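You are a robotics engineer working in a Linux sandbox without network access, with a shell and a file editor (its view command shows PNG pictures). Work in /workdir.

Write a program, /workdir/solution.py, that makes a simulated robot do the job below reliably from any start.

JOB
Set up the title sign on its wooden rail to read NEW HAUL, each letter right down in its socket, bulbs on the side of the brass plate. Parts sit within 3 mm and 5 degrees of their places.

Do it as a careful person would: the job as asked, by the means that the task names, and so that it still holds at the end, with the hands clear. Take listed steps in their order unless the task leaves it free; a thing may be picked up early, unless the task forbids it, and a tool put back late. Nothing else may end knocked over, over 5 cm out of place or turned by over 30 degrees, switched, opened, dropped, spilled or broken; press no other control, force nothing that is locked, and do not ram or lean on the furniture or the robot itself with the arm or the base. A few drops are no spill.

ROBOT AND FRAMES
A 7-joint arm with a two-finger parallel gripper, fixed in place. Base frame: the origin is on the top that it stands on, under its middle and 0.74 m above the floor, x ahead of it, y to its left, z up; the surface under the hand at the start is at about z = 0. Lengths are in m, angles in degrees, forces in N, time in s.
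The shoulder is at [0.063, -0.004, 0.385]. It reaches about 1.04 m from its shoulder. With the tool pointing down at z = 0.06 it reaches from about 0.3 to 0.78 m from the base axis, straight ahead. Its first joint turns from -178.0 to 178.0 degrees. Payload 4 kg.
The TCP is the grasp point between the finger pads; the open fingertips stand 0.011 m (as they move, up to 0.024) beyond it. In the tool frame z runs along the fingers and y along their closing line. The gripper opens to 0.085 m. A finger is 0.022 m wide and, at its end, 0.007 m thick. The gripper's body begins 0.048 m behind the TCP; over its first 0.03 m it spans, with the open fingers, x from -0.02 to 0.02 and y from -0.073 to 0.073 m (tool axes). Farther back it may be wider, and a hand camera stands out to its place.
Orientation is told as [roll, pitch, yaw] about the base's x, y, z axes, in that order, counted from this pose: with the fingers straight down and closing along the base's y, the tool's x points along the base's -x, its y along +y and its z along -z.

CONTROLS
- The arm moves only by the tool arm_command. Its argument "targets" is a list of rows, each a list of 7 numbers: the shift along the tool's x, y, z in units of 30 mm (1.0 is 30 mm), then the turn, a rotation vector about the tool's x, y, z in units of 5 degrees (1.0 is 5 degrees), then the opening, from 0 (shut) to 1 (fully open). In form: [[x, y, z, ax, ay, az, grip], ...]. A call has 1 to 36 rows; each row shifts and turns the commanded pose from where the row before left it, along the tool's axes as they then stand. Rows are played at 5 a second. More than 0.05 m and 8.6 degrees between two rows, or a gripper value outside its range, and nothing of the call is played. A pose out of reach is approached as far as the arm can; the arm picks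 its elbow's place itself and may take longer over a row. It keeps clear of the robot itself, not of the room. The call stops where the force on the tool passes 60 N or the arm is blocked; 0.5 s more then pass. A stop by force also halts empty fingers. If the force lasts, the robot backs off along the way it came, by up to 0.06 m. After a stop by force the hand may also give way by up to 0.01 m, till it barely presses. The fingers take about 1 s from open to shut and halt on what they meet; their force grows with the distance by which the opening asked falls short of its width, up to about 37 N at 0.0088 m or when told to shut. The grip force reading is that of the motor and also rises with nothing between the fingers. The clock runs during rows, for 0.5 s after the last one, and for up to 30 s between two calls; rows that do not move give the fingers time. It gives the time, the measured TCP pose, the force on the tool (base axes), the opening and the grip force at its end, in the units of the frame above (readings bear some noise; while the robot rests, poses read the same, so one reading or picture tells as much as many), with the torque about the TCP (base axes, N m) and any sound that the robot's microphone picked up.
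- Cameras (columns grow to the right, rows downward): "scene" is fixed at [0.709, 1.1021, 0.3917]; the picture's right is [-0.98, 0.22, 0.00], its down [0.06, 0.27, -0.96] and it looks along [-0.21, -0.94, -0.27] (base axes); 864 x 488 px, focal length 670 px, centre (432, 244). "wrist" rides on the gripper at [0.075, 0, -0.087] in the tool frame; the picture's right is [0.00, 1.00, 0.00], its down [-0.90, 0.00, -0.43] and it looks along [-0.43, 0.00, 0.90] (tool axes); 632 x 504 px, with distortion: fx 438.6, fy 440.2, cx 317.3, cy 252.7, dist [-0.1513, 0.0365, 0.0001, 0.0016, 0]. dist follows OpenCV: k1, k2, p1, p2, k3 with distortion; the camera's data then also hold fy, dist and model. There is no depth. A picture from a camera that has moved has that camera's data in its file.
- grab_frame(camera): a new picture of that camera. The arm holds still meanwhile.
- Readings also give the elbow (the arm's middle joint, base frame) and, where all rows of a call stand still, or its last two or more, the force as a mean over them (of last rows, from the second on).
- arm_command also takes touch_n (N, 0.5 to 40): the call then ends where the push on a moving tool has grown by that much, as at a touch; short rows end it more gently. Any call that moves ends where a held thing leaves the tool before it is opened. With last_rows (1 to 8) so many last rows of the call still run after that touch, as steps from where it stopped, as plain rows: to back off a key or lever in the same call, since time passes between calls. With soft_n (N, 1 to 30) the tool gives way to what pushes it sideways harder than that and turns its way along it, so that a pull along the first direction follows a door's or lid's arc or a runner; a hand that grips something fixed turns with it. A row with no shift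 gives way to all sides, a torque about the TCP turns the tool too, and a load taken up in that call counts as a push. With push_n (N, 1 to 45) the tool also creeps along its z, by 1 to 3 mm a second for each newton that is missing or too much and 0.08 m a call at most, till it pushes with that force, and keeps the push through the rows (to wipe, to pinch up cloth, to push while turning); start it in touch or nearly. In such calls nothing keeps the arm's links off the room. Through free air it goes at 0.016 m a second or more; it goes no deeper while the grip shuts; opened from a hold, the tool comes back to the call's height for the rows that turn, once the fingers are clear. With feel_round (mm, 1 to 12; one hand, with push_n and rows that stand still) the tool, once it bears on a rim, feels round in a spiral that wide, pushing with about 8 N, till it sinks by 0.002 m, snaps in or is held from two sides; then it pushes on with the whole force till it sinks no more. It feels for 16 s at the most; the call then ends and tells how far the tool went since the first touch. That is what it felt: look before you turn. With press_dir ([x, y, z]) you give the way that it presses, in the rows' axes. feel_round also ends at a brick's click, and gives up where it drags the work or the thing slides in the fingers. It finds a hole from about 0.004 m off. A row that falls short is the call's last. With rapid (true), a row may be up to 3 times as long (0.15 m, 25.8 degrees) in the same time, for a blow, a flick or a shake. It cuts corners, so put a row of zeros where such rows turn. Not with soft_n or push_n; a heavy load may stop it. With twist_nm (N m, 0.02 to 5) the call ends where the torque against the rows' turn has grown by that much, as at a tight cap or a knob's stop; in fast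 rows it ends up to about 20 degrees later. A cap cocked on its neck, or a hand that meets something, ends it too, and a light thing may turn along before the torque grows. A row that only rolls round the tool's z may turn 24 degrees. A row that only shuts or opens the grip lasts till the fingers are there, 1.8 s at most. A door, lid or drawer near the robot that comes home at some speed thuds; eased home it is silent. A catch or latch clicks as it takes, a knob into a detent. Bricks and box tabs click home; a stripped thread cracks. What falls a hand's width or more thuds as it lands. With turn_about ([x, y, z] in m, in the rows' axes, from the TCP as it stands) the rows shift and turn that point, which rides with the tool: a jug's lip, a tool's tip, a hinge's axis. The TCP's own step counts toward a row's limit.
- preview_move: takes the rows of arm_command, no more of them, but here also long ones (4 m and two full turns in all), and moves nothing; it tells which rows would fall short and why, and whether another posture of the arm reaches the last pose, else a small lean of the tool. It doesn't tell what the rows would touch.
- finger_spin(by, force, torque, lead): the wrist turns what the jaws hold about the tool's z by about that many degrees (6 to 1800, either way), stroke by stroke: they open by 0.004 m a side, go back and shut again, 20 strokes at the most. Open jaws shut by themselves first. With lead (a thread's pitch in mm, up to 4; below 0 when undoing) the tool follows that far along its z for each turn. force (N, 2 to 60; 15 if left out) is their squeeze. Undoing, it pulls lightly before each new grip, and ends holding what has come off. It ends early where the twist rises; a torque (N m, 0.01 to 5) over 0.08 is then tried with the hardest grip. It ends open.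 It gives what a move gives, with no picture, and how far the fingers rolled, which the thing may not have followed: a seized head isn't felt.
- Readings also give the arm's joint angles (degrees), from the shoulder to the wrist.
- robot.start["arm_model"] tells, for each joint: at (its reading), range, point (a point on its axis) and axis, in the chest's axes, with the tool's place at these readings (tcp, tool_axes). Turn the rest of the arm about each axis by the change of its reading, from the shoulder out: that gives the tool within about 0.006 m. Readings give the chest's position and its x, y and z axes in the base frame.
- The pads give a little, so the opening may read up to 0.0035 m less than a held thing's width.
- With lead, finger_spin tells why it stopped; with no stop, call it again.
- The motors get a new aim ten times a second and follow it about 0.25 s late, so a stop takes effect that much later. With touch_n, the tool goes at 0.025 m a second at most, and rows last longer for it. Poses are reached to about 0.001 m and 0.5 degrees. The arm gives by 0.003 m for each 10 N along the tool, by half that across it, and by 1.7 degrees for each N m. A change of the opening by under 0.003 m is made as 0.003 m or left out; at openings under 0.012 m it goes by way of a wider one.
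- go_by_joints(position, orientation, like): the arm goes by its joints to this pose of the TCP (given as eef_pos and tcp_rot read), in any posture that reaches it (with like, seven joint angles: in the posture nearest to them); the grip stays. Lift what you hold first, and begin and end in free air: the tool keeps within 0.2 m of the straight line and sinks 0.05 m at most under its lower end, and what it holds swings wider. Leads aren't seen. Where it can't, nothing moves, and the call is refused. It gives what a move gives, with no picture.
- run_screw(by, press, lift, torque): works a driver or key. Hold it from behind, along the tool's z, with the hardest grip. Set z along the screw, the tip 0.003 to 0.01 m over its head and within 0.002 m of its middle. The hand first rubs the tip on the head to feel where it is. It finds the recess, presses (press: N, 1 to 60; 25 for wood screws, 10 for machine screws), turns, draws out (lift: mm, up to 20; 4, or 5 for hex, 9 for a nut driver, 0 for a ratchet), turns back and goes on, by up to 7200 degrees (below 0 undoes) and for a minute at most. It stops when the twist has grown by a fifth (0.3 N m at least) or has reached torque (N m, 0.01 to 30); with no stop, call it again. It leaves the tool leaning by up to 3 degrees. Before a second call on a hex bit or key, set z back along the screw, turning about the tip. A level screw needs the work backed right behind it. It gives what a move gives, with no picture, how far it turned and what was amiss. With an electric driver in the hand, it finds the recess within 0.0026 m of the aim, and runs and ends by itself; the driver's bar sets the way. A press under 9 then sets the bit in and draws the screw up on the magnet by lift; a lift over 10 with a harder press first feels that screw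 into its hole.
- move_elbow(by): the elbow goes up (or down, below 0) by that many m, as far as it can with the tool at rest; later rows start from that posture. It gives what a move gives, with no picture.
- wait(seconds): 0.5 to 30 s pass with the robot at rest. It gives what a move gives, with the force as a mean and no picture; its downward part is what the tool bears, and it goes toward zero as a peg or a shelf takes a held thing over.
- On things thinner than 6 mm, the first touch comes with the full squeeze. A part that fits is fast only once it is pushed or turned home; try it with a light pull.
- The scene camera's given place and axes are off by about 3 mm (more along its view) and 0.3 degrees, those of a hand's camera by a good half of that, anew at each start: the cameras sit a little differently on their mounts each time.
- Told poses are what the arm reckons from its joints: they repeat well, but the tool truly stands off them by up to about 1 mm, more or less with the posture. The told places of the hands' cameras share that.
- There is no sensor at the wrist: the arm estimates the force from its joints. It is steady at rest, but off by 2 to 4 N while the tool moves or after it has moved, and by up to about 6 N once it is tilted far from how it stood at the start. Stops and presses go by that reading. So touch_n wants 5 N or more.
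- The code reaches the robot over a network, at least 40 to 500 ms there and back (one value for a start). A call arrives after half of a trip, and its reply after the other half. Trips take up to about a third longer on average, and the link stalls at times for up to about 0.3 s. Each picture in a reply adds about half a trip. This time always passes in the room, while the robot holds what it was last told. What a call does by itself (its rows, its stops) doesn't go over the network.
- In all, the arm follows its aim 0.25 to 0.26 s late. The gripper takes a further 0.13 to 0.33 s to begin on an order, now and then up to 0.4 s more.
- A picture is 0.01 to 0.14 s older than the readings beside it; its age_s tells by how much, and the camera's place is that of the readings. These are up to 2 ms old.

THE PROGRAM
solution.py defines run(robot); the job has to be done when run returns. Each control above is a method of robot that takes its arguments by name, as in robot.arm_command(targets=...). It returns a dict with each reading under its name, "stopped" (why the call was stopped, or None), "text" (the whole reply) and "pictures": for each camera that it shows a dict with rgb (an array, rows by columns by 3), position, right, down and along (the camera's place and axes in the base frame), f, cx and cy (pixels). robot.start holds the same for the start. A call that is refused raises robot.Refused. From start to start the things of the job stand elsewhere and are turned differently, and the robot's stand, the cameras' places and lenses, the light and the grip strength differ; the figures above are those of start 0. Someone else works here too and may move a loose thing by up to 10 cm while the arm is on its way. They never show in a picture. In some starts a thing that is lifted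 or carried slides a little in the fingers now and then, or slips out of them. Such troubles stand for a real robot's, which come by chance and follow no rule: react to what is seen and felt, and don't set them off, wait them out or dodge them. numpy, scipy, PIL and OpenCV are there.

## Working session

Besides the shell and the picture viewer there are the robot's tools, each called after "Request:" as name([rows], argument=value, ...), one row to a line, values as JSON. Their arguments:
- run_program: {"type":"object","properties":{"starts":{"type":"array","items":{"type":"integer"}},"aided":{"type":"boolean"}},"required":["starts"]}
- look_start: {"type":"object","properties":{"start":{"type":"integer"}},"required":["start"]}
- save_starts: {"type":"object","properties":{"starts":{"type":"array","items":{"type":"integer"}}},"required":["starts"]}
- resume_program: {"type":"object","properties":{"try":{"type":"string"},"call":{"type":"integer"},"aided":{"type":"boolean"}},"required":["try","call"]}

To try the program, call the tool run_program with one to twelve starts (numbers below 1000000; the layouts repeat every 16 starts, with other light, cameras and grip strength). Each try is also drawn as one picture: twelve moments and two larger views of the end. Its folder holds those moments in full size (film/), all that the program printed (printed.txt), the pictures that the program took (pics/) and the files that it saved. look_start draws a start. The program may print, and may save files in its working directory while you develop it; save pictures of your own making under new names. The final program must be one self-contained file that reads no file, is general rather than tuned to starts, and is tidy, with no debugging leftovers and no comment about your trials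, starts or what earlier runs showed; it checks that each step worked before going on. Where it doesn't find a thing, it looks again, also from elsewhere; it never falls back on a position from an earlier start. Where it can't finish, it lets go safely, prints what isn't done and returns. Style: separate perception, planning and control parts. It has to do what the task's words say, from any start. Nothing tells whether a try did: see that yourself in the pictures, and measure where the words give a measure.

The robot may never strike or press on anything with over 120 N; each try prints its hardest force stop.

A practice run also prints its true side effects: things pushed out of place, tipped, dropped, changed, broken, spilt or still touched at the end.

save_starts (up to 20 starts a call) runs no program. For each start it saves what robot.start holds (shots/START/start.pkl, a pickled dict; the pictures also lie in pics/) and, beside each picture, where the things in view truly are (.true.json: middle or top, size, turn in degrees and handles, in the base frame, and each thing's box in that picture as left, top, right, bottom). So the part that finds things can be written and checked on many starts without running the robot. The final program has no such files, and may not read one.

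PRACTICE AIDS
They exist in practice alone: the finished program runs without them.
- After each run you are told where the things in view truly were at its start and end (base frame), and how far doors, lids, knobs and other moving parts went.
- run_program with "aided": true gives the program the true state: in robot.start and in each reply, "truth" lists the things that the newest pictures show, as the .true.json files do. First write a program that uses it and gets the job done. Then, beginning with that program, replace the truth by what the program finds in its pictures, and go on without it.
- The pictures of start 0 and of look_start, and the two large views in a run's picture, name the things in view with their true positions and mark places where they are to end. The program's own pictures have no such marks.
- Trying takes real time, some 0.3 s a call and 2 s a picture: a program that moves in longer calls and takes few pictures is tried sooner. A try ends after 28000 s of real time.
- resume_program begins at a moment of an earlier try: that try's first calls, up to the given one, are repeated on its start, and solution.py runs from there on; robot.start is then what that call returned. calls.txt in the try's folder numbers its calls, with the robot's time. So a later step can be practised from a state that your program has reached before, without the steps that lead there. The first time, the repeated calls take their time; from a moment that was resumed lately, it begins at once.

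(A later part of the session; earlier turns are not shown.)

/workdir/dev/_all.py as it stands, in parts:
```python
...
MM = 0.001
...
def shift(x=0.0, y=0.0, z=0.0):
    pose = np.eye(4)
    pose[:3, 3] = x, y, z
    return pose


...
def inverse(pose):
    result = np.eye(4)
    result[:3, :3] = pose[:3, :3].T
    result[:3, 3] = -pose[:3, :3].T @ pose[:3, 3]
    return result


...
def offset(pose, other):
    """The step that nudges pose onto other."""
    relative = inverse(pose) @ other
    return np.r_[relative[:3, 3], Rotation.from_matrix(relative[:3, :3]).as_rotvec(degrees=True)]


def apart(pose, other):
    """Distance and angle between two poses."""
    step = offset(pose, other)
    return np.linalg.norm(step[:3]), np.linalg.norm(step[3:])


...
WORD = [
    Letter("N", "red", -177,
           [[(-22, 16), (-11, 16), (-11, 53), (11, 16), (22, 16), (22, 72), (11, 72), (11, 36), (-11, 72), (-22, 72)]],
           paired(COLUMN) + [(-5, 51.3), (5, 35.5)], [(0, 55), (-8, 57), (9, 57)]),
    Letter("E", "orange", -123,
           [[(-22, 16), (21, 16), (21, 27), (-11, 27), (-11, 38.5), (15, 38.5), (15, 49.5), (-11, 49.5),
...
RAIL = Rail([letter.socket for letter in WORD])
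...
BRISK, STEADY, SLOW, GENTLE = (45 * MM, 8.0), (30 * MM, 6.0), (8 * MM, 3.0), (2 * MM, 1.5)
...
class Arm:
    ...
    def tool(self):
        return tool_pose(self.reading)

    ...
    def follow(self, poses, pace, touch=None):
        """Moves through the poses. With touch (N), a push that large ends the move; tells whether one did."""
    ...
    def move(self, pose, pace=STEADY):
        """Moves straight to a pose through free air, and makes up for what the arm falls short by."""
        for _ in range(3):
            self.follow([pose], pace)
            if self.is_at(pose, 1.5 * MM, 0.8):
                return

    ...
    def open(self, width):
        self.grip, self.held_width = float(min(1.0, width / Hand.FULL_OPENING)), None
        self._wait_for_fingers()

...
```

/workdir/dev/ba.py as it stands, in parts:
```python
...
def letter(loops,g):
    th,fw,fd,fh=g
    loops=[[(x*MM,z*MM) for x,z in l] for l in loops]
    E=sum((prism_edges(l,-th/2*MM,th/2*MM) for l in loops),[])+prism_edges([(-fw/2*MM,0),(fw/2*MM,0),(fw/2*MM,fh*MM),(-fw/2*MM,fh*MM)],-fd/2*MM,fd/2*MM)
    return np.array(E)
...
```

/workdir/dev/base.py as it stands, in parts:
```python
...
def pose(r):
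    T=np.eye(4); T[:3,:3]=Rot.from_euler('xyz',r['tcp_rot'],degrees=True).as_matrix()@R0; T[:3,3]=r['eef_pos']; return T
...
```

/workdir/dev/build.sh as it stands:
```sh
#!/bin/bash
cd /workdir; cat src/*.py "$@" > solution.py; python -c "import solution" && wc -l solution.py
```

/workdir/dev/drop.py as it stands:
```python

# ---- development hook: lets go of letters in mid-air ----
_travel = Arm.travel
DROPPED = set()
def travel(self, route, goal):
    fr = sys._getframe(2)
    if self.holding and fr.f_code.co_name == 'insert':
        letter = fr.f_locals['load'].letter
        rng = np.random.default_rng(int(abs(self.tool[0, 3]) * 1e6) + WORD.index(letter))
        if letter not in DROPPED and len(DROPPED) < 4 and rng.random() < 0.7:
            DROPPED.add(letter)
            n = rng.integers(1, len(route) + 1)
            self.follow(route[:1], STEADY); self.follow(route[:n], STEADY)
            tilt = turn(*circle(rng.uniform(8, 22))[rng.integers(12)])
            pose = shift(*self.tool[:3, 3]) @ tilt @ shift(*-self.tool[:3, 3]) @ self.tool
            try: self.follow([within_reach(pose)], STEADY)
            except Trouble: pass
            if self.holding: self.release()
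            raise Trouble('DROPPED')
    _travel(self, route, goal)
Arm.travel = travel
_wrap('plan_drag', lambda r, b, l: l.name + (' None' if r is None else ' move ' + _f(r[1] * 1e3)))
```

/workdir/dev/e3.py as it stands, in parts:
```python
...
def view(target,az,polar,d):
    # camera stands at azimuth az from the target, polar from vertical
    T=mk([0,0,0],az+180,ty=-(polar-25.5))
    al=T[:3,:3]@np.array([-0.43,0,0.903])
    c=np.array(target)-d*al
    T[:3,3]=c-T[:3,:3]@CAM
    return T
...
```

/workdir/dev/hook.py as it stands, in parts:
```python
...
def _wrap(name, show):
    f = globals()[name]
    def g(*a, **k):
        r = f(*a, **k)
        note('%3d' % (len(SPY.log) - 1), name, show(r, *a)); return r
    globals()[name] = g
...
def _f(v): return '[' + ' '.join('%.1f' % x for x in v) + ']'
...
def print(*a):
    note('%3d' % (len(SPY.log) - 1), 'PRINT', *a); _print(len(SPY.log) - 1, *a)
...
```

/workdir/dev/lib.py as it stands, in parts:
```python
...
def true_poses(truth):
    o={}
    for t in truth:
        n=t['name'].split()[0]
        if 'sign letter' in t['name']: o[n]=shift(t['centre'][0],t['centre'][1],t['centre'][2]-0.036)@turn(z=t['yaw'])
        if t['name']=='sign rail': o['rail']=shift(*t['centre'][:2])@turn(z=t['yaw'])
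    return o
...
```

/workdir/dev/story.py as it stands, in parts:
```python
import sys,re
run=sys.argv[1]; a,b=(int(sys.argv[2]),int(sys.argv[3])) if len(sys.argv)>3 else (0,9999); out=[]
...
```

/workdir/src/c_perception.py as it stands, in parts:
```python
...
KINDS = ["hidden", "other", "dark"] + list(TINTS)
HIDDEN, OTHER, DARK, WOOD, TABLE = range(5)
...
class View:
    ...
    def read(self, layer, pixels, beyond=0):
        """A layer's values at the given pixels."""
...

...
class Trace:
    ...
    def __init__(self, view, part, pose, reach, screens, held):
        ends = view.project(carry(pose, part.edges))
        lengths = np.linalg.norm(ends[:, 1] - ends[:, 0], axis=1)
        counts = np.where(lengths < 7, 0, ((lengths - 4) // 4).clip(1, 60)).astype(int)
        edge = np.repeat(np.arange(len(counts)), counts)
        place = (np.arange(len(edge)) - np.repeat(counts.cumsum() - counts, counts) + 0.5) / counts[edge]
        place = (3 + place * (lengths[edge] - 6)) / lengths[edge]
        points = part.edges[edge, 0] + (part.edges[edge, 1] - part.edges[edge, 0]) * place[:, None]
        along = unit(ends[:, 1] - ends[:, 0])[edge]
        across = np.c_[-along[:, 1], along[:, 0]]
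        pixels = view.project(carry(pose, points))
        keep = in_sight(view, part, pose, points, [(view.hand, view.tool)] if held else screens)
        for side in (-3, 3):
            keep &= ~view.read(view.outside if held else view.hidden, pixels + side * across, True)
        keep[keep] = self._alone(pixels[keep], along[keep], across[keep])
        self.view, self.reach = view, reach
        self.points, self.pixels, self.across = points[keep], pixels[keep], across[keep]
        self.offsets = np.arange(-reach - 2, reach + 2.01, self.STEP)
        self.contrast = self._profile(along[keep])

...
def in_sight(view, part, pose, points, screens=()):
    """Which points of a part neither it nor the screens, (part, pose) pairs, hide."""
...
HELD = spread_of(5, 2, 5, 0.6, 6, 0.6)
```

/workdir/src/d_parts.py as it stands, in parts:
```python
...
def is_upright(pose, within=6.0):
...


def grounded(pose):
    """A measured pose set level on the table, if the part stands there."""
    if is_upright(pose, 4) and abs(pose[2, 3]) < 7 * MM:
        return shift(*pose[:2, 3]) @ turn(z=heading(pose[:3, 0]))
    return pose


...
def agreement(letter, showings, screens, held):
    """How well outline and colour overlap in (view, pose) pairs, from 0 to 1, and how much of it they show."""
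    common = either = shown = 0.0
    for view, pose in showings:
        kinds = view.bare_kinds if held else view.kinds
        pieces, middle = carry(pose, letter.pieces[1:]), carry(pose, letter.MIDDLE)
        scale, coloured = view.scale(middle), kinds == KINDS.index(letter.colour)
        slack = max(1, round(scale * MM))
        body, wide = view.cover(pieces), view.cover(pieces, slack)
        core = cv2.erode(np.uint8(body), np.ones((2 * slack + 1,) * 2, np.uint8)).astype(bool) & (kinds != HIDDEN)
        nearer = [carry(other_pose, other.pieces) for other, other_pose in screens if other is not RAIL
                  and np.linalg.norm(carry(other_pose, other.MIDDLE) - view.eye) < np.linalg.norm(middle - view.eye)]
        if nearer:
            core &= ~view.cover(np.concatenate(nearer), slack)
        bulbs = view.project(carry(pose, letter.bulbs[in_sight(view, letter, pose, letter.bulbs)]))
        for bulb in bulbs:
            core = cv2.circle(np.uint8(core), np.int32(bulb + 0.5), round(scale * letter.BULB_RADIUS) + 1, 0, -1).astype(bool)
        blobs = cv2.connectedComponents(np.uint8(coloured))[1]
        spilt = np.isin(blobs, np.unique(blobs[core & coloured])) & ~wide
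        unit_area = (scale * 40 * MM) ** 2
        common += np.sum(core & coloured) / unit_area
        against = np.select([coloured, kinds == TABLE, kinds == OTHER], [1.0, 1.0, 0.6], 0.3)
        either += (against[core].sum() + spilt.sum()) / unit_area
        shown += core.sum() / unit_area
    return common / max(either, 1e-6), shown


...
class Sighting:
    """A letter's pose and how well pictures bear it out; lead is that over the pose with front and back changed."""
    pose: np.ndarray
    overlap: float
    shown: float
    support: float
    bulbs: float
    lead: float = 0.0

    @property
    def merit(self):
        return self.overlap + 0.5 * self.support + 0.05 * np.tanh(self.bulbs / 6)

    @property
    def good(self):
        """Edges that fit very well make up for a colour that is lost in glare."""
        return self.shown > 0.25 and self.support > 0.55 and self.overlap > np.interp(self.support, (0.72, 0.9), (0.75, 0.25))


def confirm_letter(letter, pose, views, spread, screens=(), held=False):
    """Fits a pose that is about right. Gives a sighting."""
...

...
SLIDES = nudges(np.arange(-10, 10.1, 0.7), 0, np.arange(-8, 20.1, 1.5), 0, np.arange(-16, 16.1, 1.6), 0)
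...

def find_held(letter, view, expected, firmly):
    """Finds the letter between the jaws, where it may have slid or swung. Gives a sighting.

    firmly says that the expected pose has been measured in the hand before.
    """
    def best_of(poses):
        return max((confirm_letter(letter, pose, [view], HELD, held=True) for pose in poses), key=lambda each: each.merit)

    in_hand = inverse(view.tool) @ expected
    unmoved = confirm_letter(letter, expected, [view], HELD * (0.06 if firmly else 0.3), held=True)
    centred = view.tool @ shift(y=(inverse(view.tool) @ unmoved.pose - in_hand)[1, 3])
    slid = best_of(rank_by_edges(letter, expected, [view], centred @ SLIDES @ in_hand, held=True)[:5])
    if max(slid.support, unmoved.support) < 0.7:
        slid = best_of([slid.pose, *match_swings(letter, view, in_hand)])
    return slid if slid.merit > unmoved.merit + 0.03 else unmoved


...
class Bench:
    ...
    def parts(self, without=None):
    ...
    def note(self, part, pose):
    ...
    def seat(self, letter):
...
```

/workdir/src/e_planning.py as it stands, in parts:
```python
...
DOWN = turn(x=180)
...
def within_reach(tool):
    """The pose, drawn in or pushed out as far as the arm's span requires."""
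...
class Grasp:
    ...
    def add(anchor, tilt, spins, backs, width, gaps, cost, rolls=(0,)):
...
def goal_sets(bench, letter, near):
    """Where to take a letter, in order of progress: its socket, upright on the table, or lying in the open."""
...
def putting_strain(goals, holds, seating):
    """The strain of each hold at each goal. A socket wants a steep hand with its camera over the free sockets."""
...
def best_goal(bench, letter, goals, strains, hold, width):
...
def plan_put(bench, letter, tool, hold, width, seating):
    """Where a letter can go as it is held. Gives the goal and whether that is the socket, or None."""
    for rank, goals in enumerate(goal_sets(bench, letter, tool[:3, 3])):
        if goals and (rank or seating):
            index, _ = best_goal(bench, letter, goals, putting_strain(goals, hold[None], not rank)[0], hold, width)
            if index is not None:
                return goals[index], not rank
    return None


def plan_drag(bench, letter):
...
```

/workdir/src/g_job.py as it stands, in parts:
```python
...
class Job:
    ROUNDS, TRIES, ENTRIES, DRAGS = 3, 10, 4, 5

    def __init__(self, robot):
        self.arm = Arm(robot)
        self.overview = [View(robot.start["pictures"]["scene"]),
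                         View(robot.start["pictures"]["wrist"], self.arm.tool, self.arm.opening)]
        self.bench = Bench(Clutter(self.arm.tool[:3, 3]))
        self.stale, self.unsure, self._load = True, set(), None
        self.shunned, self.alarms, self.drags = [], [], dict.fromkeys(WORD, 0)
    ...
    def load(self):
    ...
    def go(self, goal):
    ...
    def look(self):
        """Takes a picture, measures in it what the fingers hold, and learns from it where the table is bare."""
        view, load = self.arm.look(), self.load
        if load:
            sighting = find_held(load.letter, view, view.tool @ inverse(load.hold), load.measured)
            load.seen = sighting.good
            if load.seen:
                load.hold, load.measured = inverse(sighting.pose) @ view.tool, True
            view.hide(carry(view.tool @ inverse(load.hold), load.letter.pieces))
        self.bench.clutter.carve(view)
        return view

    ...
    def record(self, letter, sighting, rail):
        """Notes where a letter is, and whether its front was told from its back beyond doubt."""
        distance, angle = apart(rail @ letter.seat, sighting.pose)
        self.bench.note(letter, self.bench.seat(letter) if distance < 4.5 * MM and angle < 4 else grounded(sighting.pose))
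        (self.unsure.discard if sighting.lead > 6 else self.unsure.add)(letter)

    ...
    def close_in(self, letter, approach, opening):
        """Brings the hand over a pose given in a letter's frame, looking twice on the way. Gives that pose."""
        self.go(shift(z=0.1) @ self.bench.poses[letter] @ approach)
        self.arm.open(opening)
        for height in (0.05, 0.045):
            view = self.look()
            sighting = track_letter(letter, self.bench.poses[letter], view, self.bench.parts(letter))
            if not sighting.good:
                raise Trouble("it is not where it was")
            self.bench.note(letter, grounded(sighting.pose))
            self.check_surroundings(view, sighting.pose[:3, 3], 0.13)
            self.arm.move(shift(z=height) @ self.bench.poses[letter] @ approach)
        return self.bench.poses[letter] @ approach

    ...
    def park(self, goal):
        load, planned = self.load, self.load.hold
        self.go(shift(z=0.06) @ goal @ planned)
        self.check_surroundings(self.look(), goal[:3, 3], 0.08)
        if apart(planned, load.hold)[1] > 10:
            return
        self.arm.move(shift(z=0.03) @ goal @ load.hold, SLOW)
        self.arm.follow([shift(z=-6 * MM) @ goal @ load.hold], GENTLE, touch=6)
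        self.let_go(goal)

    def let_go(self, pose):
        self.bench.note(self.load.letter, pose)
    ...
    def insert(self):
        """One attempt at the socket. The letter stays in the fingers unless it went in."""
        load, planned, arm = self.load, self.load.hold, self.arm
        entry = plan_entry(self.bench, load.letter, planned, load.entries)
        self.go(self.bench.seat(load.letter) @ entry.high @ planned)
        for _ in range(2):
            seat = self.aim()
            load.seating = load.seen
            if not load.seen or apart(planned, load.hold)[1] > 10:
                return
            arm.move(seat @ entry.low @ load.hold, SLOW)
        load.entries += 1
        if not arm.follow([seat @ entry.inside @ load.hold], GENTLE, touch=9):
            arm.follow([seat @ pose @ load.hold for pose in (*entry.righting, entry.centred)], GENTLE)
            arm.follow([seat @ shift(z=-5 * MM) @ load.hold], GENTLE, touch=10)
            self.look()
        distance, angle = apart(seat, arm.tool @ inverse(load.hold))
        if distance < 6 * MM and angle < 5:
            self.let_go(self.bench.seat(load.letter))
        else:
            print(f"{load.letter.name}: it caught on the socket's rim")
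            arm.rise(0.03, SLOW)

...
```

View /workdir/v/a.png

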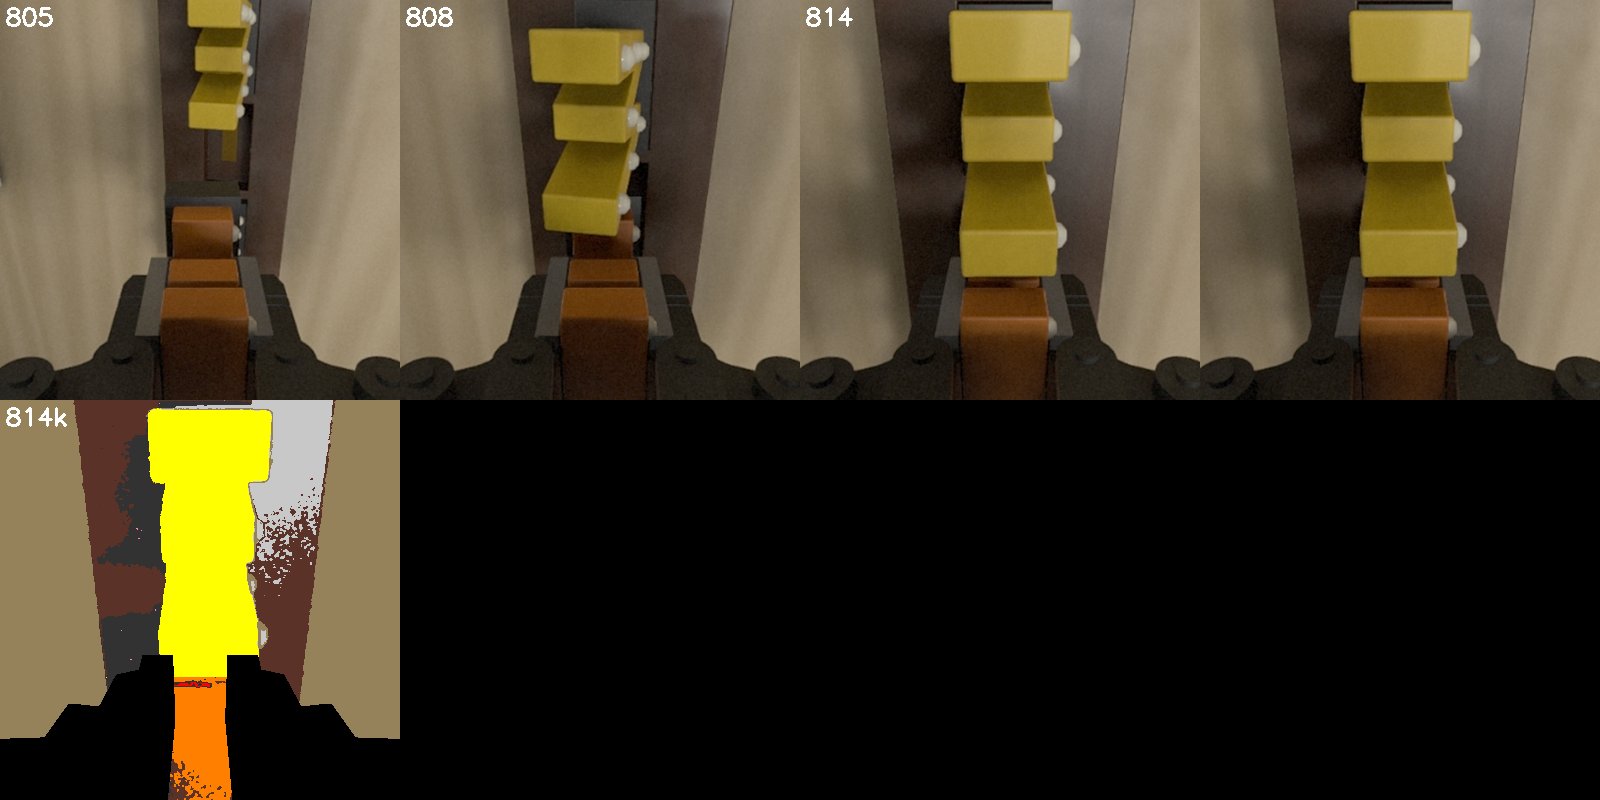

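```bash
cd /workdir && python - <<'EOF'
import re
def sub(path, old, new, count=1):
    s=open(path).read(); assert s.count(old)>=1, (path, old)
    if count==1: assert s.count(old)==1, (path, old, s.count(old))
    open(path,'w').write(s.replace(old,new))
c,d,e,g='src/c_perception.py','src/d_parts.py','src/e_planning.py','src/g_job.py'
sub(c,"keep = in_sight(view, part, pose, points, [(view.hand, view.tool)] if held else screens)",
      "keep = in_sight(view, part, pose, points, [*screens, (view.hand, view.tool)] if held else screens)")
# glare
sub(d,'''    """How well outline and colour overlap in (view, pose) pairs, from 0 to 1, and how much of it they show."""
''','''    """How well outline and colour overlap in (view, pose) pairs, from 0 to 1, and how much of it they show.

    A lone view may have the whole letter in glare, so there pale pixels count as its colour.
    """
''')
sub(d,'''        common += np.sum(core & coloured) / unit_area
        against = np.select([coloured, kinds == TABLE, kinds == OTHER], [1.0, 1.0, 0.6], 0.3)
        either += (against[core].sum() + spilt.sum()) / unit_area
''','''        pale = np.isin(kinds, (OTHER, KINDS.index("pink"))) & (len(showings) == 1)
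        weights = np.select([coloured | (kinds == TABLE), pale, kinds == OTHER], [1.0, 0.3, 0.6], 0.3)
        common += weights[core & (coloured | pale)].sum() / unit_area
        either += (weights[core].sum() + spilt.sum()) / unit_area
''')
# held
sub(d,"def find_held(letter, view, expected, firmly):","def find_held(letter, view, expected, firmly, screens):")
sub(d,"return max((confirm_letter(letter, pose, [view], HELD, held=True) for pose in poses), key=lambda each: each.merit)",
      "return max((confirm_letter(letter, pose, [view], HELD, screens, True) for pose in poses), key=lambda each: each.merit)")
sub(d,"HELD * (0.06 if firmly else 0.3), held=True)","HELD * (0.06 if firmly else 0.3), screens, True)")
sub(d,"centred @ SLIDES @ in_hand, held=True)[:5])","centred @ SLIDES @ in_hand, screens, True)[:5])")
sub(g,"view.tool @ inverse(load.hold), load.measured)","view.tool @ inverse(load.hold), load.measured, self.bench.parts())")
# record
sub(g,'''        distance, angle = apart(rail @ letter.seat, sighting.pose)
        self.bench.note(letter, self.bench.seat(letter) if distance < 4.5 * MM and angle < 4 else grounded(sighting.pose))
''','''        seated = is_down(rail @ letter.seat, sighting.pose)
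        self.bench.note(letter, self.bench.seat(letter) if seated else grounded(sighting.pose))
''')
sub(g,'''        distance, angle = apart(seat, arm.tool @ inverse(load.hold))
        if distance < 6 * MM and angle < 5:
''','''        if is_down(seat, arm.tool @ inverse(load.hold)):
''')
sub(d,'''def grounded(pose):''','''def is_down(seat, pose):
    """Whether a measured pose is that of a letter down in its socket: on the rim it would be higher or tilted."""
    step = offset(seat, pose)
    return np.hypot(*step[:2]) < 9 * MM and abs(step[2]) < 5 * MM and np.linalg.norm(step[3:]) < 4.5


def grounded(pose):''')
# close_in
sub(g,'''        """Brings the hand over a pose given in a letter's frame, looking twice on the way. Gives that pose."""
        self.go(shift(z=0.1) @ self.bench.poses[letter] @ approach)
        self.arm.open(opening)
        for height in (0.05, 0.045):''','''        """Brings the hand near a pose given in a letter's frame, looking twice on the way. Gives that pose."""
        self.go(self.bench.poses[letter] @ approach @ shift(z=-0.1))
        self.arm.open(opening)
        for back in (0.05, 0.045):''')
sub(g,"self.arm.move(shift(z=height) @ self.bench.poses[letter] @ approach)","self.arm.move(within_reach(self.bench.poses[letter] @ approach @ shift(z=-back)))")
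sub(g,'''        self.arm.follow([shift(z=-6 * MM) @ goal @ load.hold], GENTLE, touch=6)
''','''        self.arm.follow([shift(z=-6 * MM) @ goal @ load.hold], GENTLE, touch=6)
        if not is_upright(goal):
            self.unsure.add(load.letter)
''')
sub(e,'''    """Where a letter can go as it is held. Gives the goal and whether that is the socket, or None."""
    for rank, goals in enumerate(goal_sets(bench, letter, tool[:3, 3])):
        if goals and (rank or seating):
            index, _ = best_goal(bench, letter, goals, putting_strain(goals, hold[None], not rank)[0], hold, width)
''','''    """Where a letter can go as it is held. Gives the goal and whether that is the socket, or None.

    On the table it may be let go a few mm short, should the fingertips touch down first.
    """
    for rank, goals in enumerate(goal_sets(bench, letter, tool[:3, 3])):
        if goals and (rank or seating):
            ends = shift(z=5 * MM if rank else 0) @ np.array(goals)
            index, _ = best_goal(bench, letter, ends, putting_strain(ends, hold[None], not rank)[0], hold, width)
''')
sub(g,"ROUNDS, TRIES, ENTRIES, DRAGS = 3, 10, 4, 5","ROUNDS, TRIES, ENTRIES, DRAGS = 3, 12, 4, 5")
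EOF
cat > dev/t20.py <<'EOF'
from lib import *
import re
# replays find_held on the pictures of a run, with the seated letters as screens
run=sys.argv[1]; L,V=load(run); idx=[i for i,r in enumerate(L) if i and r.get('pictures') and 'wrist' in r['pictures']]
name=sys.argv[2]; let=[l for l in WORD if l.name==name][0]
calls=[int(c) for c in sys.argv[3:]]
v=V[idx.index(calls[0])]; T={}
for w in V[:idx.index(calls[-1])+1]:
    if w.truth: T.update(true_poses(w.truth))
rail=T['rail']; screens=[(RAIL,rail)]+[(l,rail@l.seat) for l in WORD if l is not let and l.colour in T and T[l.colour][2,3]>0.012]
hold=inverse(shift(0,0,0.057)@DOWN); firm=False
for c in calls:
    v=V[idx.index(c)]; exp=v.tool@hold
    t=time.time(); s=find_held(let,v,exp,firm,screens)
    print(c,'ov %.2f sup %.2f shown %.2f good %s'%(s.overlap,s.support,s.shown,s.good),offset(exp,s.pose)*[1e3,1e3,1e3,1,1,1],'%.1fs'%(time.time()-t))
    if s.good: hold=inverse(v.tool)@s.pose; firm=True
EOF
python dev/t20.py 014_start18 E 800 805 808 814 820 825 828 834 842 850 853 859 866 871 874 880 888
```

```text
800 ov 0.96 sup 0.88 shown 0.95 good True [-0.515 -0.839 -0.193  0.235 -0.145  0.131] 0.4s
805 ov 0.87 sup 0.89 shown 0.95 good True [ 0.442  0.03   0.38   0.006 -0.408  0.008] 0.3s
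808 ov 0.83 sup 0.92 shown 0.85 good True [-0.094  0.03  -0.314 -0.001  0.173  0.   ] 0.2s
814 ov 0.95 sup 1.00 shown 0.70 good True [-0.572  0.073  0.532 -0.003  0.188 -0.002] 0.2s
820 ov 0.91 sup 0.92 shown 0.95 good True [ 0.605 -0.23  -0.764 -0.121 -0.299 -0.024] 0.3s
825 ov 0.87 sup 0.94 shown 0.95 good True [-0.104  0.042  0.508 -0.008 -0.079 -0.006] 0.3s
828 ov 0.85 sup 0.90 shown 0.86 good True [-0.346 -0.009 -0.052 -0.005  0.177  0.002] 0.2s
834 ov 0.94 sup 1.00 shown 0.70 good True [-0.011 -0.005 -0.091 -0.001  0.275 -0.004] 0.2s
842 ov 1.00 sup 0.92 shown 0.95 good True [-0.335  1.093  0.18  -0.143 -0.608 -0.085] 0.3s
850 ov 0.85 sup 0.88 shown 0.95 good True [ 0.713 -1.085 -0.107  0.093  0.117  0.069] 0.3s
853 ov 0.85 sup 0.89 shown 0.87 good True [-0.006 -0.227 -0.143 -0.003  0.203  0.001] 0.3s
859 ov 0.94 sup 0.97 shown 0.70 good True [-0.246  0.257  0.127 -0.007  0.21  -0.   ] 0.2s
866 ov 0.90 sup 0.91 shown 0.95 good True [ 0.433 -0.366 -0.238 -0.004 -0.297 -0.006] 0.3s
871 ov 0.87 sup 0.91 shown 0.95 good True [ 0.023  0.219  0.48   0.003 -0.115  0.002] 0.3s
874 ov 0.84 sup 0.95 shown 0.86 good True [-0.376  0.078 -0.159  0.001  0.242  0.003] 0.2s
880 ov 0.94 sup 0.99 shown 0.69 good True [-0.032 -0.094 -0.124  0.001  0.288 -0.004] 0.2s
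888 ov 0.97 sup 0.92 shown 0.95 good True [ 0.219  0.431 -0.199  0.007 -0.761  0.008] 0.3s
```

```bash
cd /workdir && cat >> dev/hook.py <<'EOF'
_wrap('is_down', lambda r, s, p: ('yes ' if r else 'NO ') + _f(offset(s, p) * _U))
EOF
dev/build.sh dev/hook.py dev/drop.py
```

```text
1873 solution.py
```

Request:
run_program(starts=[17,18,21,23], aided=true)

```text
start 17: the program ran to its end; ended at 3122 s after 1351 calls; force stops 0; side effects: none; picture: runs/015_start17/film.png
truly, at the start (base frame, m): sign rail middle [0.555, 0.151, 0.015], turned -135.0 degrees; red sign letter middle [0.313, 0.197, 0.036], turned 31.0 degrees; orange sign letter middle [0.395, 0.283, 0.036], turned 8.0 degrees; yellow sign letter middle [0.661, 0.096, 0.036], turned 107.0 degrees; green sign letter middle [0.518, -0.004, 0.036], turned -168.0 degrees; teal sign letter middle [0.779, 0.318, 0.036], turned 97.0 degrees; blue sign letter middle [0.655, 0.409, 0.036], turned 20.0 degrees; purple sign letter middle [0.534, 0.288, 0.036], turned -176.0 degrees
truly, at the end (base frame, m): sign rail middle [0.555, 0.15, 0.015], turned -135.0 degrees; red sign letter middle [0.681, 0.275, 0.054], turned -135.0 degrees; orange sign letter middle [0.642, 0.237, 0.054], turned -135.0 degrees; yellow sign letter middle [0.605, 0.199, 0.054], turned -135.0 degrees; green sign letter middle [0.544, 0.14, 0.054], turned -135.0 degrees; teal sign letter middle [0.506, 0.102, 0.054], turned -135.0 degrees; blue sign letter middle [0.468, 0.064, 0.054], turned -136.0 degrees; purple sign letter middle [0.43, 0.026, 0.054], turned -135.0 degrees; pink sign letter middle [0.414, 0.159, 0.036], turned -120.0 degrees; shock mount middle [0.311, 0.0, 0.022], turned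 -135.0 degrees; grey sign letter middle [0.587, 0.049, 0.036], turned -130.0 degrees; microphone stem middle [0.23, -0.039, 0.023], turned -135.0 degrees; microphone body middle [0.343, -0.124, 0.046], turned -135.0 degrees; microphone capsule middle [0.159, -0.081, 0.009], turned -135.0 degrees
truly, parts that move: light switch rocker turns from -7 (shut) to 7 (open) degrees: 7 at the start, 7 to 7 on the way, 7 at the end
26 N: DROPPED
62 N: it slipped out of the fingers
189 E: it slipped out of the fingers
258 E: it slipped out of the fingers
351 E: it slipped out of the fingers
386 E: it slipped out of the fingers
483 E: DROPPED
519 E: it slipped out of the fingers
547 W: DROPPED
614 W: it slipped out of the fingers
710 H: DROPPED
876 H: it slipped out of the fingers
911 H: it slipped out of the fingers
1351 The sign reads NEW HAUL.
calls 1352 clock 3122.1 cpu 771

start 18: the program ran to its end; ended at 1573 s after 628 calls; force stops 0; side effects: none; picture: runs/015_start18/film.png
truly, at the start (base frame, m): sign rail middle [0.528, 0.097, 0.015], turned -136.0 degrees; red sign letter middle [0.288, 0.011, 0.036], turned 23.0 degrees; orange sign letter middle [0.442, 0.253, 0.036], turned -92.0 degrees; yellow sign letter middle [0.582, 0.004, 0.036], turned 157.0 degrees; green sign letter middle [0.445, -0.14, 0.036], turned -125.0 degrees; teal sign letter middle [0.694, 0.146, 0.036], turned -152.0 degrees; blue sign letter middle [0.519, 0.315, 0.036], turned -75.0 degrees; purple sign letter middle [0.345, 0.178, 0.036], turned -73.0 degrees; pink sign letter middle [0.343, 0.088, 0.036], turned -120.0 degrees
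truly, at the end (base frame, m): sign rail middle [0.527, 0.096, 0.015], turned -136.0 degrees; red sign letter middle [0.654, 0.22, 0.054], turned -136.0 degrees; orange sign letter middle [0.615, 0.182, 0.054], turned -136.0 degrees; yellow sign letter middle [0.577, 0.145, 0.054], turned -136.0 degrees; green sign letter middle [0.516, 0.086, 0.054], turned -135.0 degrees; teal sign letter middle [0.478, 0.048, 0.054], turned -135.0 degrees; blue sign letter middle [0.439, 0.01, 0.054], turned -136.0 degrees; purple sign letter middle [0.401, -0.028, 0.054], turned -136.0 degrees; pink sign letter middle [0.343, 0.088, 0.036], turned -120.0 degrees; grey sign letter middle [0.516, -0.021, 0.036], turned -130.0 degrees; shock mount middle [0.24, -0.071, 0.022], turned -135.0 degrees; microphone stem middle [0.159, -0.11, 0.023], turned -135.0 degrees; microphone body middle [0.272, -0.195, 0.046], turned -135.0 degrees; sign leaflet middle [0.678, -0.112, 0.133], turned -135.0 degrees
truly, parts that move: light switch rocker turns from -7 (shut) to 7 (open) degrees: 7 at the start, 7 to 7 on the way, 7 at the end
27 N: DROPPED
136 N: something nearby has moved
237 W: DROPPED
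269 W: the jaws shut to 58 mm, not to 72 mm
298 W: it is not where it was
429 H: DROPPED
537 U: DROPPED
628 The sign reads NEW HAUL.
calls 629 clock 1573.1 cpu 302

start 21: the program ran to its end; ended at 2760 s after 1181 calls; force stops 0; side effects: none; picture: runs/015_start21/film.png
truly, at the start (base frame, m): sign rail middle [0.543, 0.148, 0.015], turned -138.0 degrees; red sign letter middle [0.29, 0.202, 0.036], turned -95.0 degrees; orange sign letter middle [0.469, 0.237, 0.036], turned -20.0 degrees; yellow sign letter middle [0.683, 0.151, 0.036], turned 73.0 degrees; green sign letter middle [0.532, -0.039, 0.036], turned -130.0 degrees; teal sign letter middle [0.762, 0.231, 0.036], turned 53.0 degrees; blue sign letter middle [0.585, 0.417, 0.036], turned -75.0 degrees; purple sign letter middle [0.461, 0.348, 0.036], turned 144.0 degrees; grey sign letter middle [0.587, 0.049, 0.036], turned -130.0 degrees; sign leaflet middle [0.749, -0.042, 0.133], turned -135.0 degrees; pink sign letter middle [0.414, 0.159, 0.036], turned -120.0 degrees; shock mount middle [0.311, 0.0, 0.022], turned -135.0 degrees; microphone body middle [0.343, -0.124, 0.046], turned -135.0 degrees; microphone stem middle [0.23, -0.039, 0.023], turned -135.0 degrees
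truly, at the end (base frame, m): sign rail middle [0.542, 0.147, 0.015], turned -138.0 degrees; red sign letter middle [0.673, 0.266, 0.054], turned -138.0 degrees; orange sign letter middle [0.634, 0.23, 0.054], turned -138.0 degrees; yellow sign letter middle [0.594, 0.194, 0.054], turned -138.0 degrees; green sign letter middle [0.531, 0.137, 0.054], turned -138.0 degrees; teal sign letter middle [0.491, 0.101, 0.054], turned -138.0 degrees; blue sign letter middle [0.451, 0.065, 0.054], turned -138.0 degrees; purple sign letter middle [0.411, 0.029, 0.054], turned -138.0 degrees; pink sign letter middle [0.414, 0.159, 0.036], turned -120.0 degrees; shock mount middle [0.311, 0.0, 0.022], turned -135.0 degrees; grey sign letter middle [0.587, 0.049, 0.036], turned -130.0 degrees; microphone stem middle [0.23, -0.039, 0.023], turned -135.0 degrees; microphone body middle [0.343, -0.124, 0.046], turned -135.0 degrees; microphone capsule middle [0.159, -0.081, 0.009], turned -135.0 degrees
27 N: DROPPED
184 W: DROPPED
279 W: it is not where it was
439 W: it slipped out of the fingers
565 A: DROPPED
715 U: DROPPED
776 U: it slipped out of the fingers
905 L: it slipped out of the fingers
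936 L: it slipped out of the fingers
963 L: it is not where it was
1001 L: it slipped out of the fingers
1061 L: it slipped out of the fingers
1181 The sign reads NEW HAUL.
calls 1182 clock 2759.4 cpu 688

start 23: the program ran to its end; ended at 2081 s after 918 calls; force stops 0; side effects: none; picture: runs/015_start23/film.png
truly, at the start (base frame, m): sign rail middle [0.622, 0.226, 0.015], turned -135.0 degrees; red sign letter middle [0.374, 0.215, 0.036], turned -158.0 degrees; orange sign letter middle [0.539, 0.383, 0.036], turned 15.0 degrees; yellow sign letter middle [0.729, 0.182, 0.036], turned -72.0 degrees; green sign letter middle [0.558, 0.004, 0.036], turned 145.0 degrees; teal sign letter middle [0.783, 0.248, 0.036], turned 153.0 degrees; blue sign letter middle [0.588, 0.456, 0.036], turned -132.0 degrees; purple sign letter middle [0.47, 0.331, 0.036], turned 123.0 degrees; pink sign letter middle [0.484, 0.23, 0.036], turned -120.0 degrees
truly, at the end (base frame, m): sign rail middle [0.621, 0.226, 0.015], turned -135.0 degrees; red sign letter middle [0.747, 0.352, 0.054], turned -135.0 degrees; orange sign letter middle [0.709, 0.313, 0.054], turned -135.0 degrees; yellow sign letter middle [0.67, 0.275, 0.054], turned -135.0 degrees; green sign letter middle [0.611, 0.216, 0.054], turned -135.0 degrees; teal sign letter middle [0.572, 0.177, 0.054], turned -135.0 degrees; blue sign letter middle [0.535, 0.139, 0.054], turned -135.0 degrees; purple sign letter middle [0.496, 0.101, 0.054], turned -135.0 degrees; pink sign letter middle [0.484, 0.23, 0.036], turned -120.0 degrees; shock mount middle [0.382, 0.071, 0.022], turned -135.0 degrees; grey sign letter middle [0.653, 0.121, 0.036], turned -127.0 degrees;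 microphone stem middle [0.301, 0.032, 0.023], turned -135.0 degrees; microphone body middle [0.414, -0.053, 0.046], turned -135.0 degrees; microphone capsule middle [0.23, -0.011, 0.009], turned -135.0 degrees; sign leaflet middle [0.821, 0.037, 0.133], turned -135.0 degrees
truly, parts that move: light switch rocker turns from -7 (shut) to 7 (open) degrees: 7 at the start, 7 to 7 on the way, 7 at the end
60 E: DROPPED
122 E: it is not where it was
219 W: DROPPED
295 W: it slipped out of the fingers
368 W: it slipped out of the fingers
463 W: it slipped out of the fingers
594 H: DROPPED
710 A: DROPPED
918 The sign reads NEW HAUL.
calls 919 clock 2081.3 cpu 485
```

```bash
cd /workdir && for r in 17 21 23; do echo "== $r"; python dev/story.py 015_start$r; done; cat dev/slide.py; grep -h is_down runs/015_*/notes.txt | awk '{print $3}' | sort | uniq -c
```

```text
== 17

9 N seat c0.5 o40 !26 DROPPED F(0.90,0.95,z11.3) 
45 N park c0.9 o68 !62 it slipped out of the  F(0.94,0.95,z11.2) 
82 N park c1.8 o56 drag move [0.0 40.0 F(0.94,0.92,z10.7) 
106 N park c2.7 o68 
129 N seat c0.0 o40 F(0.93,0.88,z11.3) 
173 E park c0.9 o68 h186(0.68,0.91,2mm,0d) !189 it slipped out of the  F(0.95,0.92,z11.3) 
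208 E park c0.9 o68 h221(0.74,0.82,2mm,0d) h226(0.68,0.87,1mm,0d) F(0.93,0.87,z12.4) 
241 E park c0.9 o68 !258 it slipped out of the  F(0.93,0.86,z12.1) 
277 E park c0.9 o68 h296(0.70,0.92,1mm,0d) F(0.94,0.86,z12.2) 
311 E park c1.0 o68 h331(0.98,0.89,2mm,4d) 
335 E seat c0.0 o40 !351 it slipped out of the  F(0.93,0.92,z11.1) 
370 E park c1.5 o56 !386 it slipped out of the  F(0.93,0.91,z11.2) 
406 E park c0.9 o68 h419(0.84,0.83,12mm,2d) h423(0.83,0.83,5mm,2d) F(0.91,0.91,z11.7) 
437 E park c0.9 o68 
459 E seat c0.0 o40 h473(0.86,0.67,20mm,22d) h477(1.00,0.85,19mm,23d) !483 DROPPED F(0.92,0.93,z24.5) 
504 E park c1.7 o42 !519 it slipped out of the  
528 W seat c0.6 o40 !547 DROPPED F(0.94,0.90,z45.7) 
566 W park c0.9 o68 F(0.97,0.90,z11.0) 
601 W park c1.4 o68 !614 it slipped out of the  F(0.97,0.90,z10.9) 
634 W park c2.6 o68 
658 W seat c0.2 o40 
691 H seat c0.9 o40 !710 DROPPED F(0.93,0.75,z23.6) 
729 H park c2.0 o31 drag move [-69.3 -40.0 F- F(0.95,0.86,z22.9) 
762 H park c2.2 o31 drag move [-86.6 -50.0 F(0.80,0.78,z24.1) 
785 H park c1.7 o34 drag move [40.0 69.3 F(0.97,0.86,z23.3) 
807 H park c1.0 o42 F(0.96,0.93,z23.1) 
839 H park c1.3 o40 h852(0.96,0.87,27mm,19d) h856(1.00,0.81,6mm,5d) 
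860 H seat c0.2 o40 !876 it slipped out of the  F(1.00,0.95,z-1.2) 
895 H seat c0.1 o40 !911 it slipped out of the  F(0.91,0.85,z11.2) 
930 H park c1.2 o68 F(0.96,0.88,z11.6) 
968 H park c0.9 o68 F(0.97,0.89,z11.4) 
1002 H park c1.0 o68 
1026 H seat c0.7 o40 
1058 A seat c3.0 o40 F(0.92,0.71,z10.9) 
1104 U park c0.9 o68 F(0.93,0.90,z11.5) 
1137 U park c1.0 o68 
1161 U seat c0.2 o40 
1193 L seat c1.4 o40 F(0.94,0.88,z12.6) 
1249 E park c0.9 o68 F(0.94,0.91,z12.0) 
1285 E park c1.0 o68 
1307 E seat c0.0 o40 !1351 sign reads NEW HAUL.
== 21

10 N seat c1.5 o40 !27 DROPPED F(0.90,0.89,z20.3) 
47 N park c0.9 o40 t54(0.61,0.80,1mm,2d) h60(0.17,0.78,1mm,2d) h66(0.11,0.73,2mm,2d) F(0.93,0.92,z21.1) 
80 N park c0.6 o40 t85(1.00,0.82,7mm,3d) h94(1.00,0.86,16mm,9d) h101(1.00,0.80,6mm,7d) 
105 N seat c0.1 o40 
135 E seat c0.1 o40 
165 W seat c0.0 o40 !184 DROPPED F(0.97,0.89,z10.0) 
203 W park c0.9 o68 F(0.98,0.91,z9.3) 
237 W park c0.9 o68 F(0.97,0.90,z9.5) 
271 W park c0.9 o68 t279(0.00,0.17,13mm,6d) !279 it is not where it was F(0.98,0.90,z9.1) 
299 W none drag move [-28.3 -28.3 F(0.97,0.92,z9.0) 
321 W park c0.9 o68 h334(0.57,0.96,1mm,0d) F(0.97,0.90,z9.3) 
354 W park c0.9 o68 h368(0.57,0.97,2mm,0d) F(0.96,0.90,z9.2) 
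388 W park c0.9 o68 h402(0.56,0.97,1mm,0d) F(0.98,0.91,z9.4) 
422 W park c1.2 o68 !439 it slipped out of the  F(0.96,0.92,z10.1) 
460 W park c1.4 o68 
484 W seat c0.1 o40 
516 H seat c0.2 o40 
546 A seat c1.2 o40 !565 DROPPED F(0.97,0.91,z9.9) 
584 A park c3.2 o56 drag move [-103.9 -60.0 F(0.97,0.95,z8.7) 
606 A park c1.0 o61 F(0.98,0.83,z10.3) 
639 A park c1.0 o68 h659(0.86,0.63,6mm,3d) 
663 A seat c0.1 o40 
694 U seat c0.3 o40 !715 DROPPED F(0.93,0.90,z9.5) 
735 U park c2.2 o68 
758 U seat c1.2 o40 !776 it slipped out of the  F(0.94,0.87,z9.7) 
797 U park c1.2 o68 F(0.95,0.88,z9.6) 
830 U park c1.1 o68 
853 U seat c0.3 o40 
886 L seat c0.5 o40 !905 it slipped out of the  F(0.95,0.88,z9.2) 
924 L park c0.9 o68 !936 it slipped out of the  F(0.96,0.89,z8.9) 
956 L park c0.9 o68 t963(0.73,0.70,0mm,0d) !963 it is not where it was F(0.95,0.89,z9.1) 
983 L park c2.0 o68 !1001 it slipped out of the  F(0.95,0.88,z21.6) 
1020 L park c2.4 o42 
1042 L seat c0.5 o40 t1048(1.00,0.75,5mm,0d) !1061 it slipped out of the  F(0.93,0.87,z9.2) 
1080 L park c0.9 o68 h1094(0.99,0.68,2mm,1d) h1099(1.00,0.69,1mm,2d) F(0.90,0.87,z9.8) 
1114 L park c1.0 o68 
1137 L seat c1.8 o40 !1181 sign reads NEW HAUL.
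== 23

10 N seat c4.4 o40 
41 E seat c0.1 o40 !60 DROPPED F(0.90,0.86,z14.1) 
79 E park c0.9 o68 F(0.91,0.91,z14.4) 
115 E park c1.0 o68 t122(0.03,0.29,12mm,3d) !122 it is not where it was F(0.93,0.90,z14.8) 
144 E park c0.9 o68 
168 E seat c1.0 o40 
201 W seat c0.0 o40 !219 DROPPED F(0.96,0.84,z12.5) 
241 W park c1.3 o61 h254(0.28,0.71,7mm,24d) h260(0.39,0.47,21mm,18d) F(0.97,0.91,z12.2) 
276 W park c1.1 o68 !295 it slipped out of the  F(0.96,0.91,z14.4) 
314 W park c0.9 o68 h333(0.87,0.68,1mm,0d) F(0.96,0.91,z13.0) 
348 W park c1.0 o68 h363(0.64,0.81,1mm,2d) !368 it slipped out of the  F(0.96,0.93,z14.6) 
387 W park c0.9 o68 h401(0.89,0.82,5mm,4d) F(0.97,0.85,z13.5) 
422 W park c1.7 o68 
446 W seat c0.1 o40 !463 it slipped out of the  F(0.96,0.85,z14.0) 
482 W park c2.2 o83 F(0.97,0.91,z13.4) 
516 W park c1.1 o68 
540 W seat c0.1 o40 h556(0.85,0.86,8mm,2d) 
573 H seat c0.1 o40 !594 DROPPED F(0.98,0.84,z13.0) 
613 H park c1.5 o61 drag move [-40.0 0.0 F(0.98,0.85,z12.4) 
636 H park c1.5 o68 
660 H seat c0.0 o40 
689 A seat c1.3 o40 !710 DROPPED F(0.95,0.87,z24.7) 
729 A park c2.8 o68 drag move [14.1 14.1 F(0.95,0.90,z13.4) 
752 A park c2.0 o56 drag None F(0.93,0.91,z15.3) 
785 A park c0.9 o68 t791(1.00,0.91,2mm,8d) h801(0.97,0.75,6mm,10d) h807(0.51,0.69,6mm,5d) 
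811 A seat c0.2 o40 h831(1.00,0.96,6mm,3d) h834(1.00,0.95,5mm,2d) 
842 U seat c0.1 o40 
873 L seat c0.3 o40 h889(0.94,0.88,12mm,13d) h895(1.00,0.88,6mm,3d) !918 sign reads NEW HAUL.
from lib import *
for run in sys.argv[1:]:
    L=pickle.load(open(f'runs/{run}/log.pkl','rb')); held=None; print(run)
    for i,r in enumerate(L[1:],1):
        if 'eef_pos' not in r: continue
        T=tool_of(r); tr={t['name'].split()[0]:t for t in r.get('truth') or [] if 'sign letter' in t['name']}
        if r['tag'].endswith('shut') and tr:
            held=min(tr,key=lambda n:np.linalg.norm(np.array(tr[n]['centre'])-T[:3,3])); c0=carry(inverse(T),tr[held]['centre']); t0=r['clock']; out=[]; last=c0*0; F=r['grip_force']
        elif held and (r['tag'].endswith('open') or r['gripper_width']<0.012):
            print('  ',held,'F%.0f'%F,'%.0fs'%(r['clock']-t0),' '.join(out),'DROP' if r['gripper_width']<0.012 else ''); held=None
        elif held and held in tr:
            d=(carry(inverse(T),tr[held]['centre'])-c0)*1e3
            if np.linalg.norm(d-last)>1.8: out.append('[%d %s t%.0f x%+.0f z%+.0f]'%(i,r['tag'].replace('insert','ins')+('/w' if r['call']=='wait' else ''),r['clock']-t0,d[0],d[2])); last=d
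    236 NO
     62 yes
```

```bash
cd /workdir && awk '$1>=200 && $1<=484' runs/015_start21/notes.txt | grep -E "plan_transfer|find_fallen|find_held|PRINT|plan_drag" | cut -c1-150
```

```text
203 find_fallen W ov 0.97 sup 0.89 shown 3.5 bulbs 0 lead 22 at [693.0 150.9 10.0 80.8 54.9 51.5]
203 plan_transfer W seat False cost 0.9 hold [0.0 -14.8 -9.7 -75.9 -75.9 -64.8] roll 0 open 68
217 find_held W ov 0.87 sup 0.70 moved [-0.6 1.7 -1.6 0.6 0.1 -0.1]
222 find_held W ov 0.75 sup 0.75 moved [-0.2 0.4 0.4 -0.2 0.0 -0.0]
237 find_fallen W ov 0.98 sup 0.91 shown 3.8 bulbs 0 lead 21 at [468.2 272.5 9.3 90.7 24.4 23.2]
237 plan_transfer W seat False cost 0.9 hold [0.0 -16.2 -6.7 -82.3 82.3 59.8] roll 0 open 68
251 find_held W ov 0.98 sup 0.86 moved [-0.6 -0.1 -0.1 -0.3 0.3 -0.1]
256 find_held W ov 1.00 sup 0.77 moved [-0.1 -0.0 0.1 -0.1 -0.0 -0.0]
271 find_fallen W ov 0.97 sup 0.90 shown 3.8 bulbs 0 lead 21 at [464.6 277.2 9.5 90.9 24.4 23.4]
271 plan_transfer W seat False cost 0.9 hold [0.0 -16.2 -6.7 -82.3 82.3 59.8] roll 0 open 68
279 PRINT W: it is not where it was
299 find_fallen W ov 0.98 sup 0.90 shown 3.8 bulbs 0 lead 21 at [407.8 315.8 9.1 90.6 25.9 24.4]
299 plan_transfer W NONE
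299 plan_drag W move [-28.3 -28.3 0.0]
321 find_fallen W ov 0.97 sup 0.92 shown 3.8 bulbs 0 lead 20 at [379.9 287.0 9.0 90.3 26.4 24.8]
321 plan_transfer W seat False cost 0.9 hold [0.0 -16.2 -6.7 -82.3 -82.3 -59.8] roll 0 open 68
334 find_held W ov 0.57 sup 0.96 moved [-0.9 0.1 -0.8 0.1 0.3 -0.3]
339 find_held W ov 0.81 sup 0.92 moved [-0.1 0.3 0.1 -0.1 0.0 -0.0]
354 find_fallen W ov 0.97 sup 0.90 shown 3.8 bulbs 0 lead 21 at [466.8 275.3 9.3 90.9 24.4 23.6]
354 plan_transfer W seat False cost 0.9 hold [0.0 -16.2 -6.7 -82.3 -82.3 -59.8] roll 0 open 68
368 find_held W ov 0.57 sup 0.97 moved [-0.9 1.0 -0.8 0.2 0.2 -0.2]
373 find_held W ov 0.81 sup 0.94 moved [-0.1 -0.1 -0.2 -0.0 0.0 -0.0]
388 find_fallen W ov 0.96 sup 0.90 shown 3.8 bulbs 0 lead 21 at [466.5 274.8 9.2 90.9 24.1 23.3]
388 plan_transfer W seat False cost 0.9 hold [0.0 -16.2 -6.7 -82.3 -82.3 -59.8] roll 0 open 68
402 find_held W ov 0.56 sup 0.97 moved [-0.8 0.4 -0.7 0.2 0.2 -0.1]
407 find_held W ov 0.81 sup 0.90 moved [-0.2 0.0 0.0 0.1 -0.0 -0.0]
422 find_fallen W ov 0.98 sup 0.91 shown 3.8 bulbs 0 lead 21 at [467.4 273.1 9.4 90.8 24.3 23.1]
422 plan_transfer W seat False cost 1.2 hold [0.0 -16.9 -20.6 -49.0 49.0 80.0] roll 0 open 68
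435 find_held W ov 0.98 sup 0.90 moved [-1.0 0.4 0.3 -0.1 0.5 0.1]
439 PRINT W: it slipped out of the fingers
460 find_fallen W ov 0.96 sup 0.92 shown 3.7 bulbs 0 lead 21 at [335.5 367.9 10.1 9.4 126.7 118.9]
460 plan_transfer W seat False cost 1.4 hold [0.0 -16.9 -20.6 -49.0 49.0 80.0] roll 0 open 68
475 find_held W ov 0.99 sup 0.84 moved [0.1 0.2 0.3 0.1 -0.1 -0.0]
480 find_held W ov 1.00 sup 0.85 moved [0.6 -0.1 0.8 -0.2 0.0 0.0]
484 plan_transfer W seat True cost 0.1 hold [0.0 0.0 -55.0 -0.0 5.0 0.0] roll 0 open 40
```

```bash
cd /workdir && cat dev/t19.py
```

```text
from lib import *
from t13 import bench_of
import copy
rng=np.random.default_rng(int(sys.argv[1])); stats={}; BAD=[]
for s in (0,1,8,9,13,15):
    b0=bench_of(s)
    for k in range(12):
        n=rng.integers(7); l=WORD[n]; b=Bench(copy.deepcopy(b0.clutter),dict(b0.poses))
        for m in WORD[:n]: b.note(m,b.seat(m))
        b.poses.pop(l)
        while True:
            p=carry(b.poses[RAIL],(rng.uniform(-.22,.22),rng.uniform(-.12,.13),0)); f=rng.choice([1,1,1,2,2,2,3,4])
            P=resting(l,p,turn(z=rng.uniform(0,360))@FACES_DOWN[f]); pts=carry(P,np.concatenate([np.linspace(a,c,5) for a,c in l.edges]))
            r=b.room(pts).min()
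            if 0<r<(0.004 if k%3 else 1): break
        b.note(l,P); txt=''; t0=time.time(); drags=0
        for step in range(7):
            t=plan_transfer(b,l,[]); tight=t.grasp is None or is_tight(b,l,t.grasp)
            d=plan_drag(b,l) if tight and not is_upright(b.poses[l]) and drags<5 else None
            if d: drags+=1; txt+=' drag%.0f'%(np.linalg.norm(d[1])*1e3); b.note(l,shift(*d[1])@b.poses[l])
            elif t.grasp:
                txt+=' %s%s(w%.0f,%.1f)'%('seat' if t.seating else 'stand' if is_upright(t.goal) else 'lay','!' if tight else '',t.grasp.width*1e3,t.cost)
                if t.seating: break
                b.note(l,t.goal)
            else: txt+=' NONE'; BAD.append(([(p.name,q) for p,q in b.poses.items()],s,l.name)); break
        if 'NONE' in txt or '!' in txt or step>3 or '-v' in sys.argv: print(s,l.name,f,'at',np.round(carry(inverse(b.poses[RAIL]),p)[:2]*1e3),'r%.2f'%np.hypot(*p[:2]),txt,'%.0fs'%(time.time()-t0),flush=True)
        key=' '.join(x.split('(')[0].rstrip('0123456789') for x in txt.split()); stats[key]=stats.get(key,0)+1
print(stats)
pickle.dump(BAD,open('dev/bad.pkl','wb'))
```

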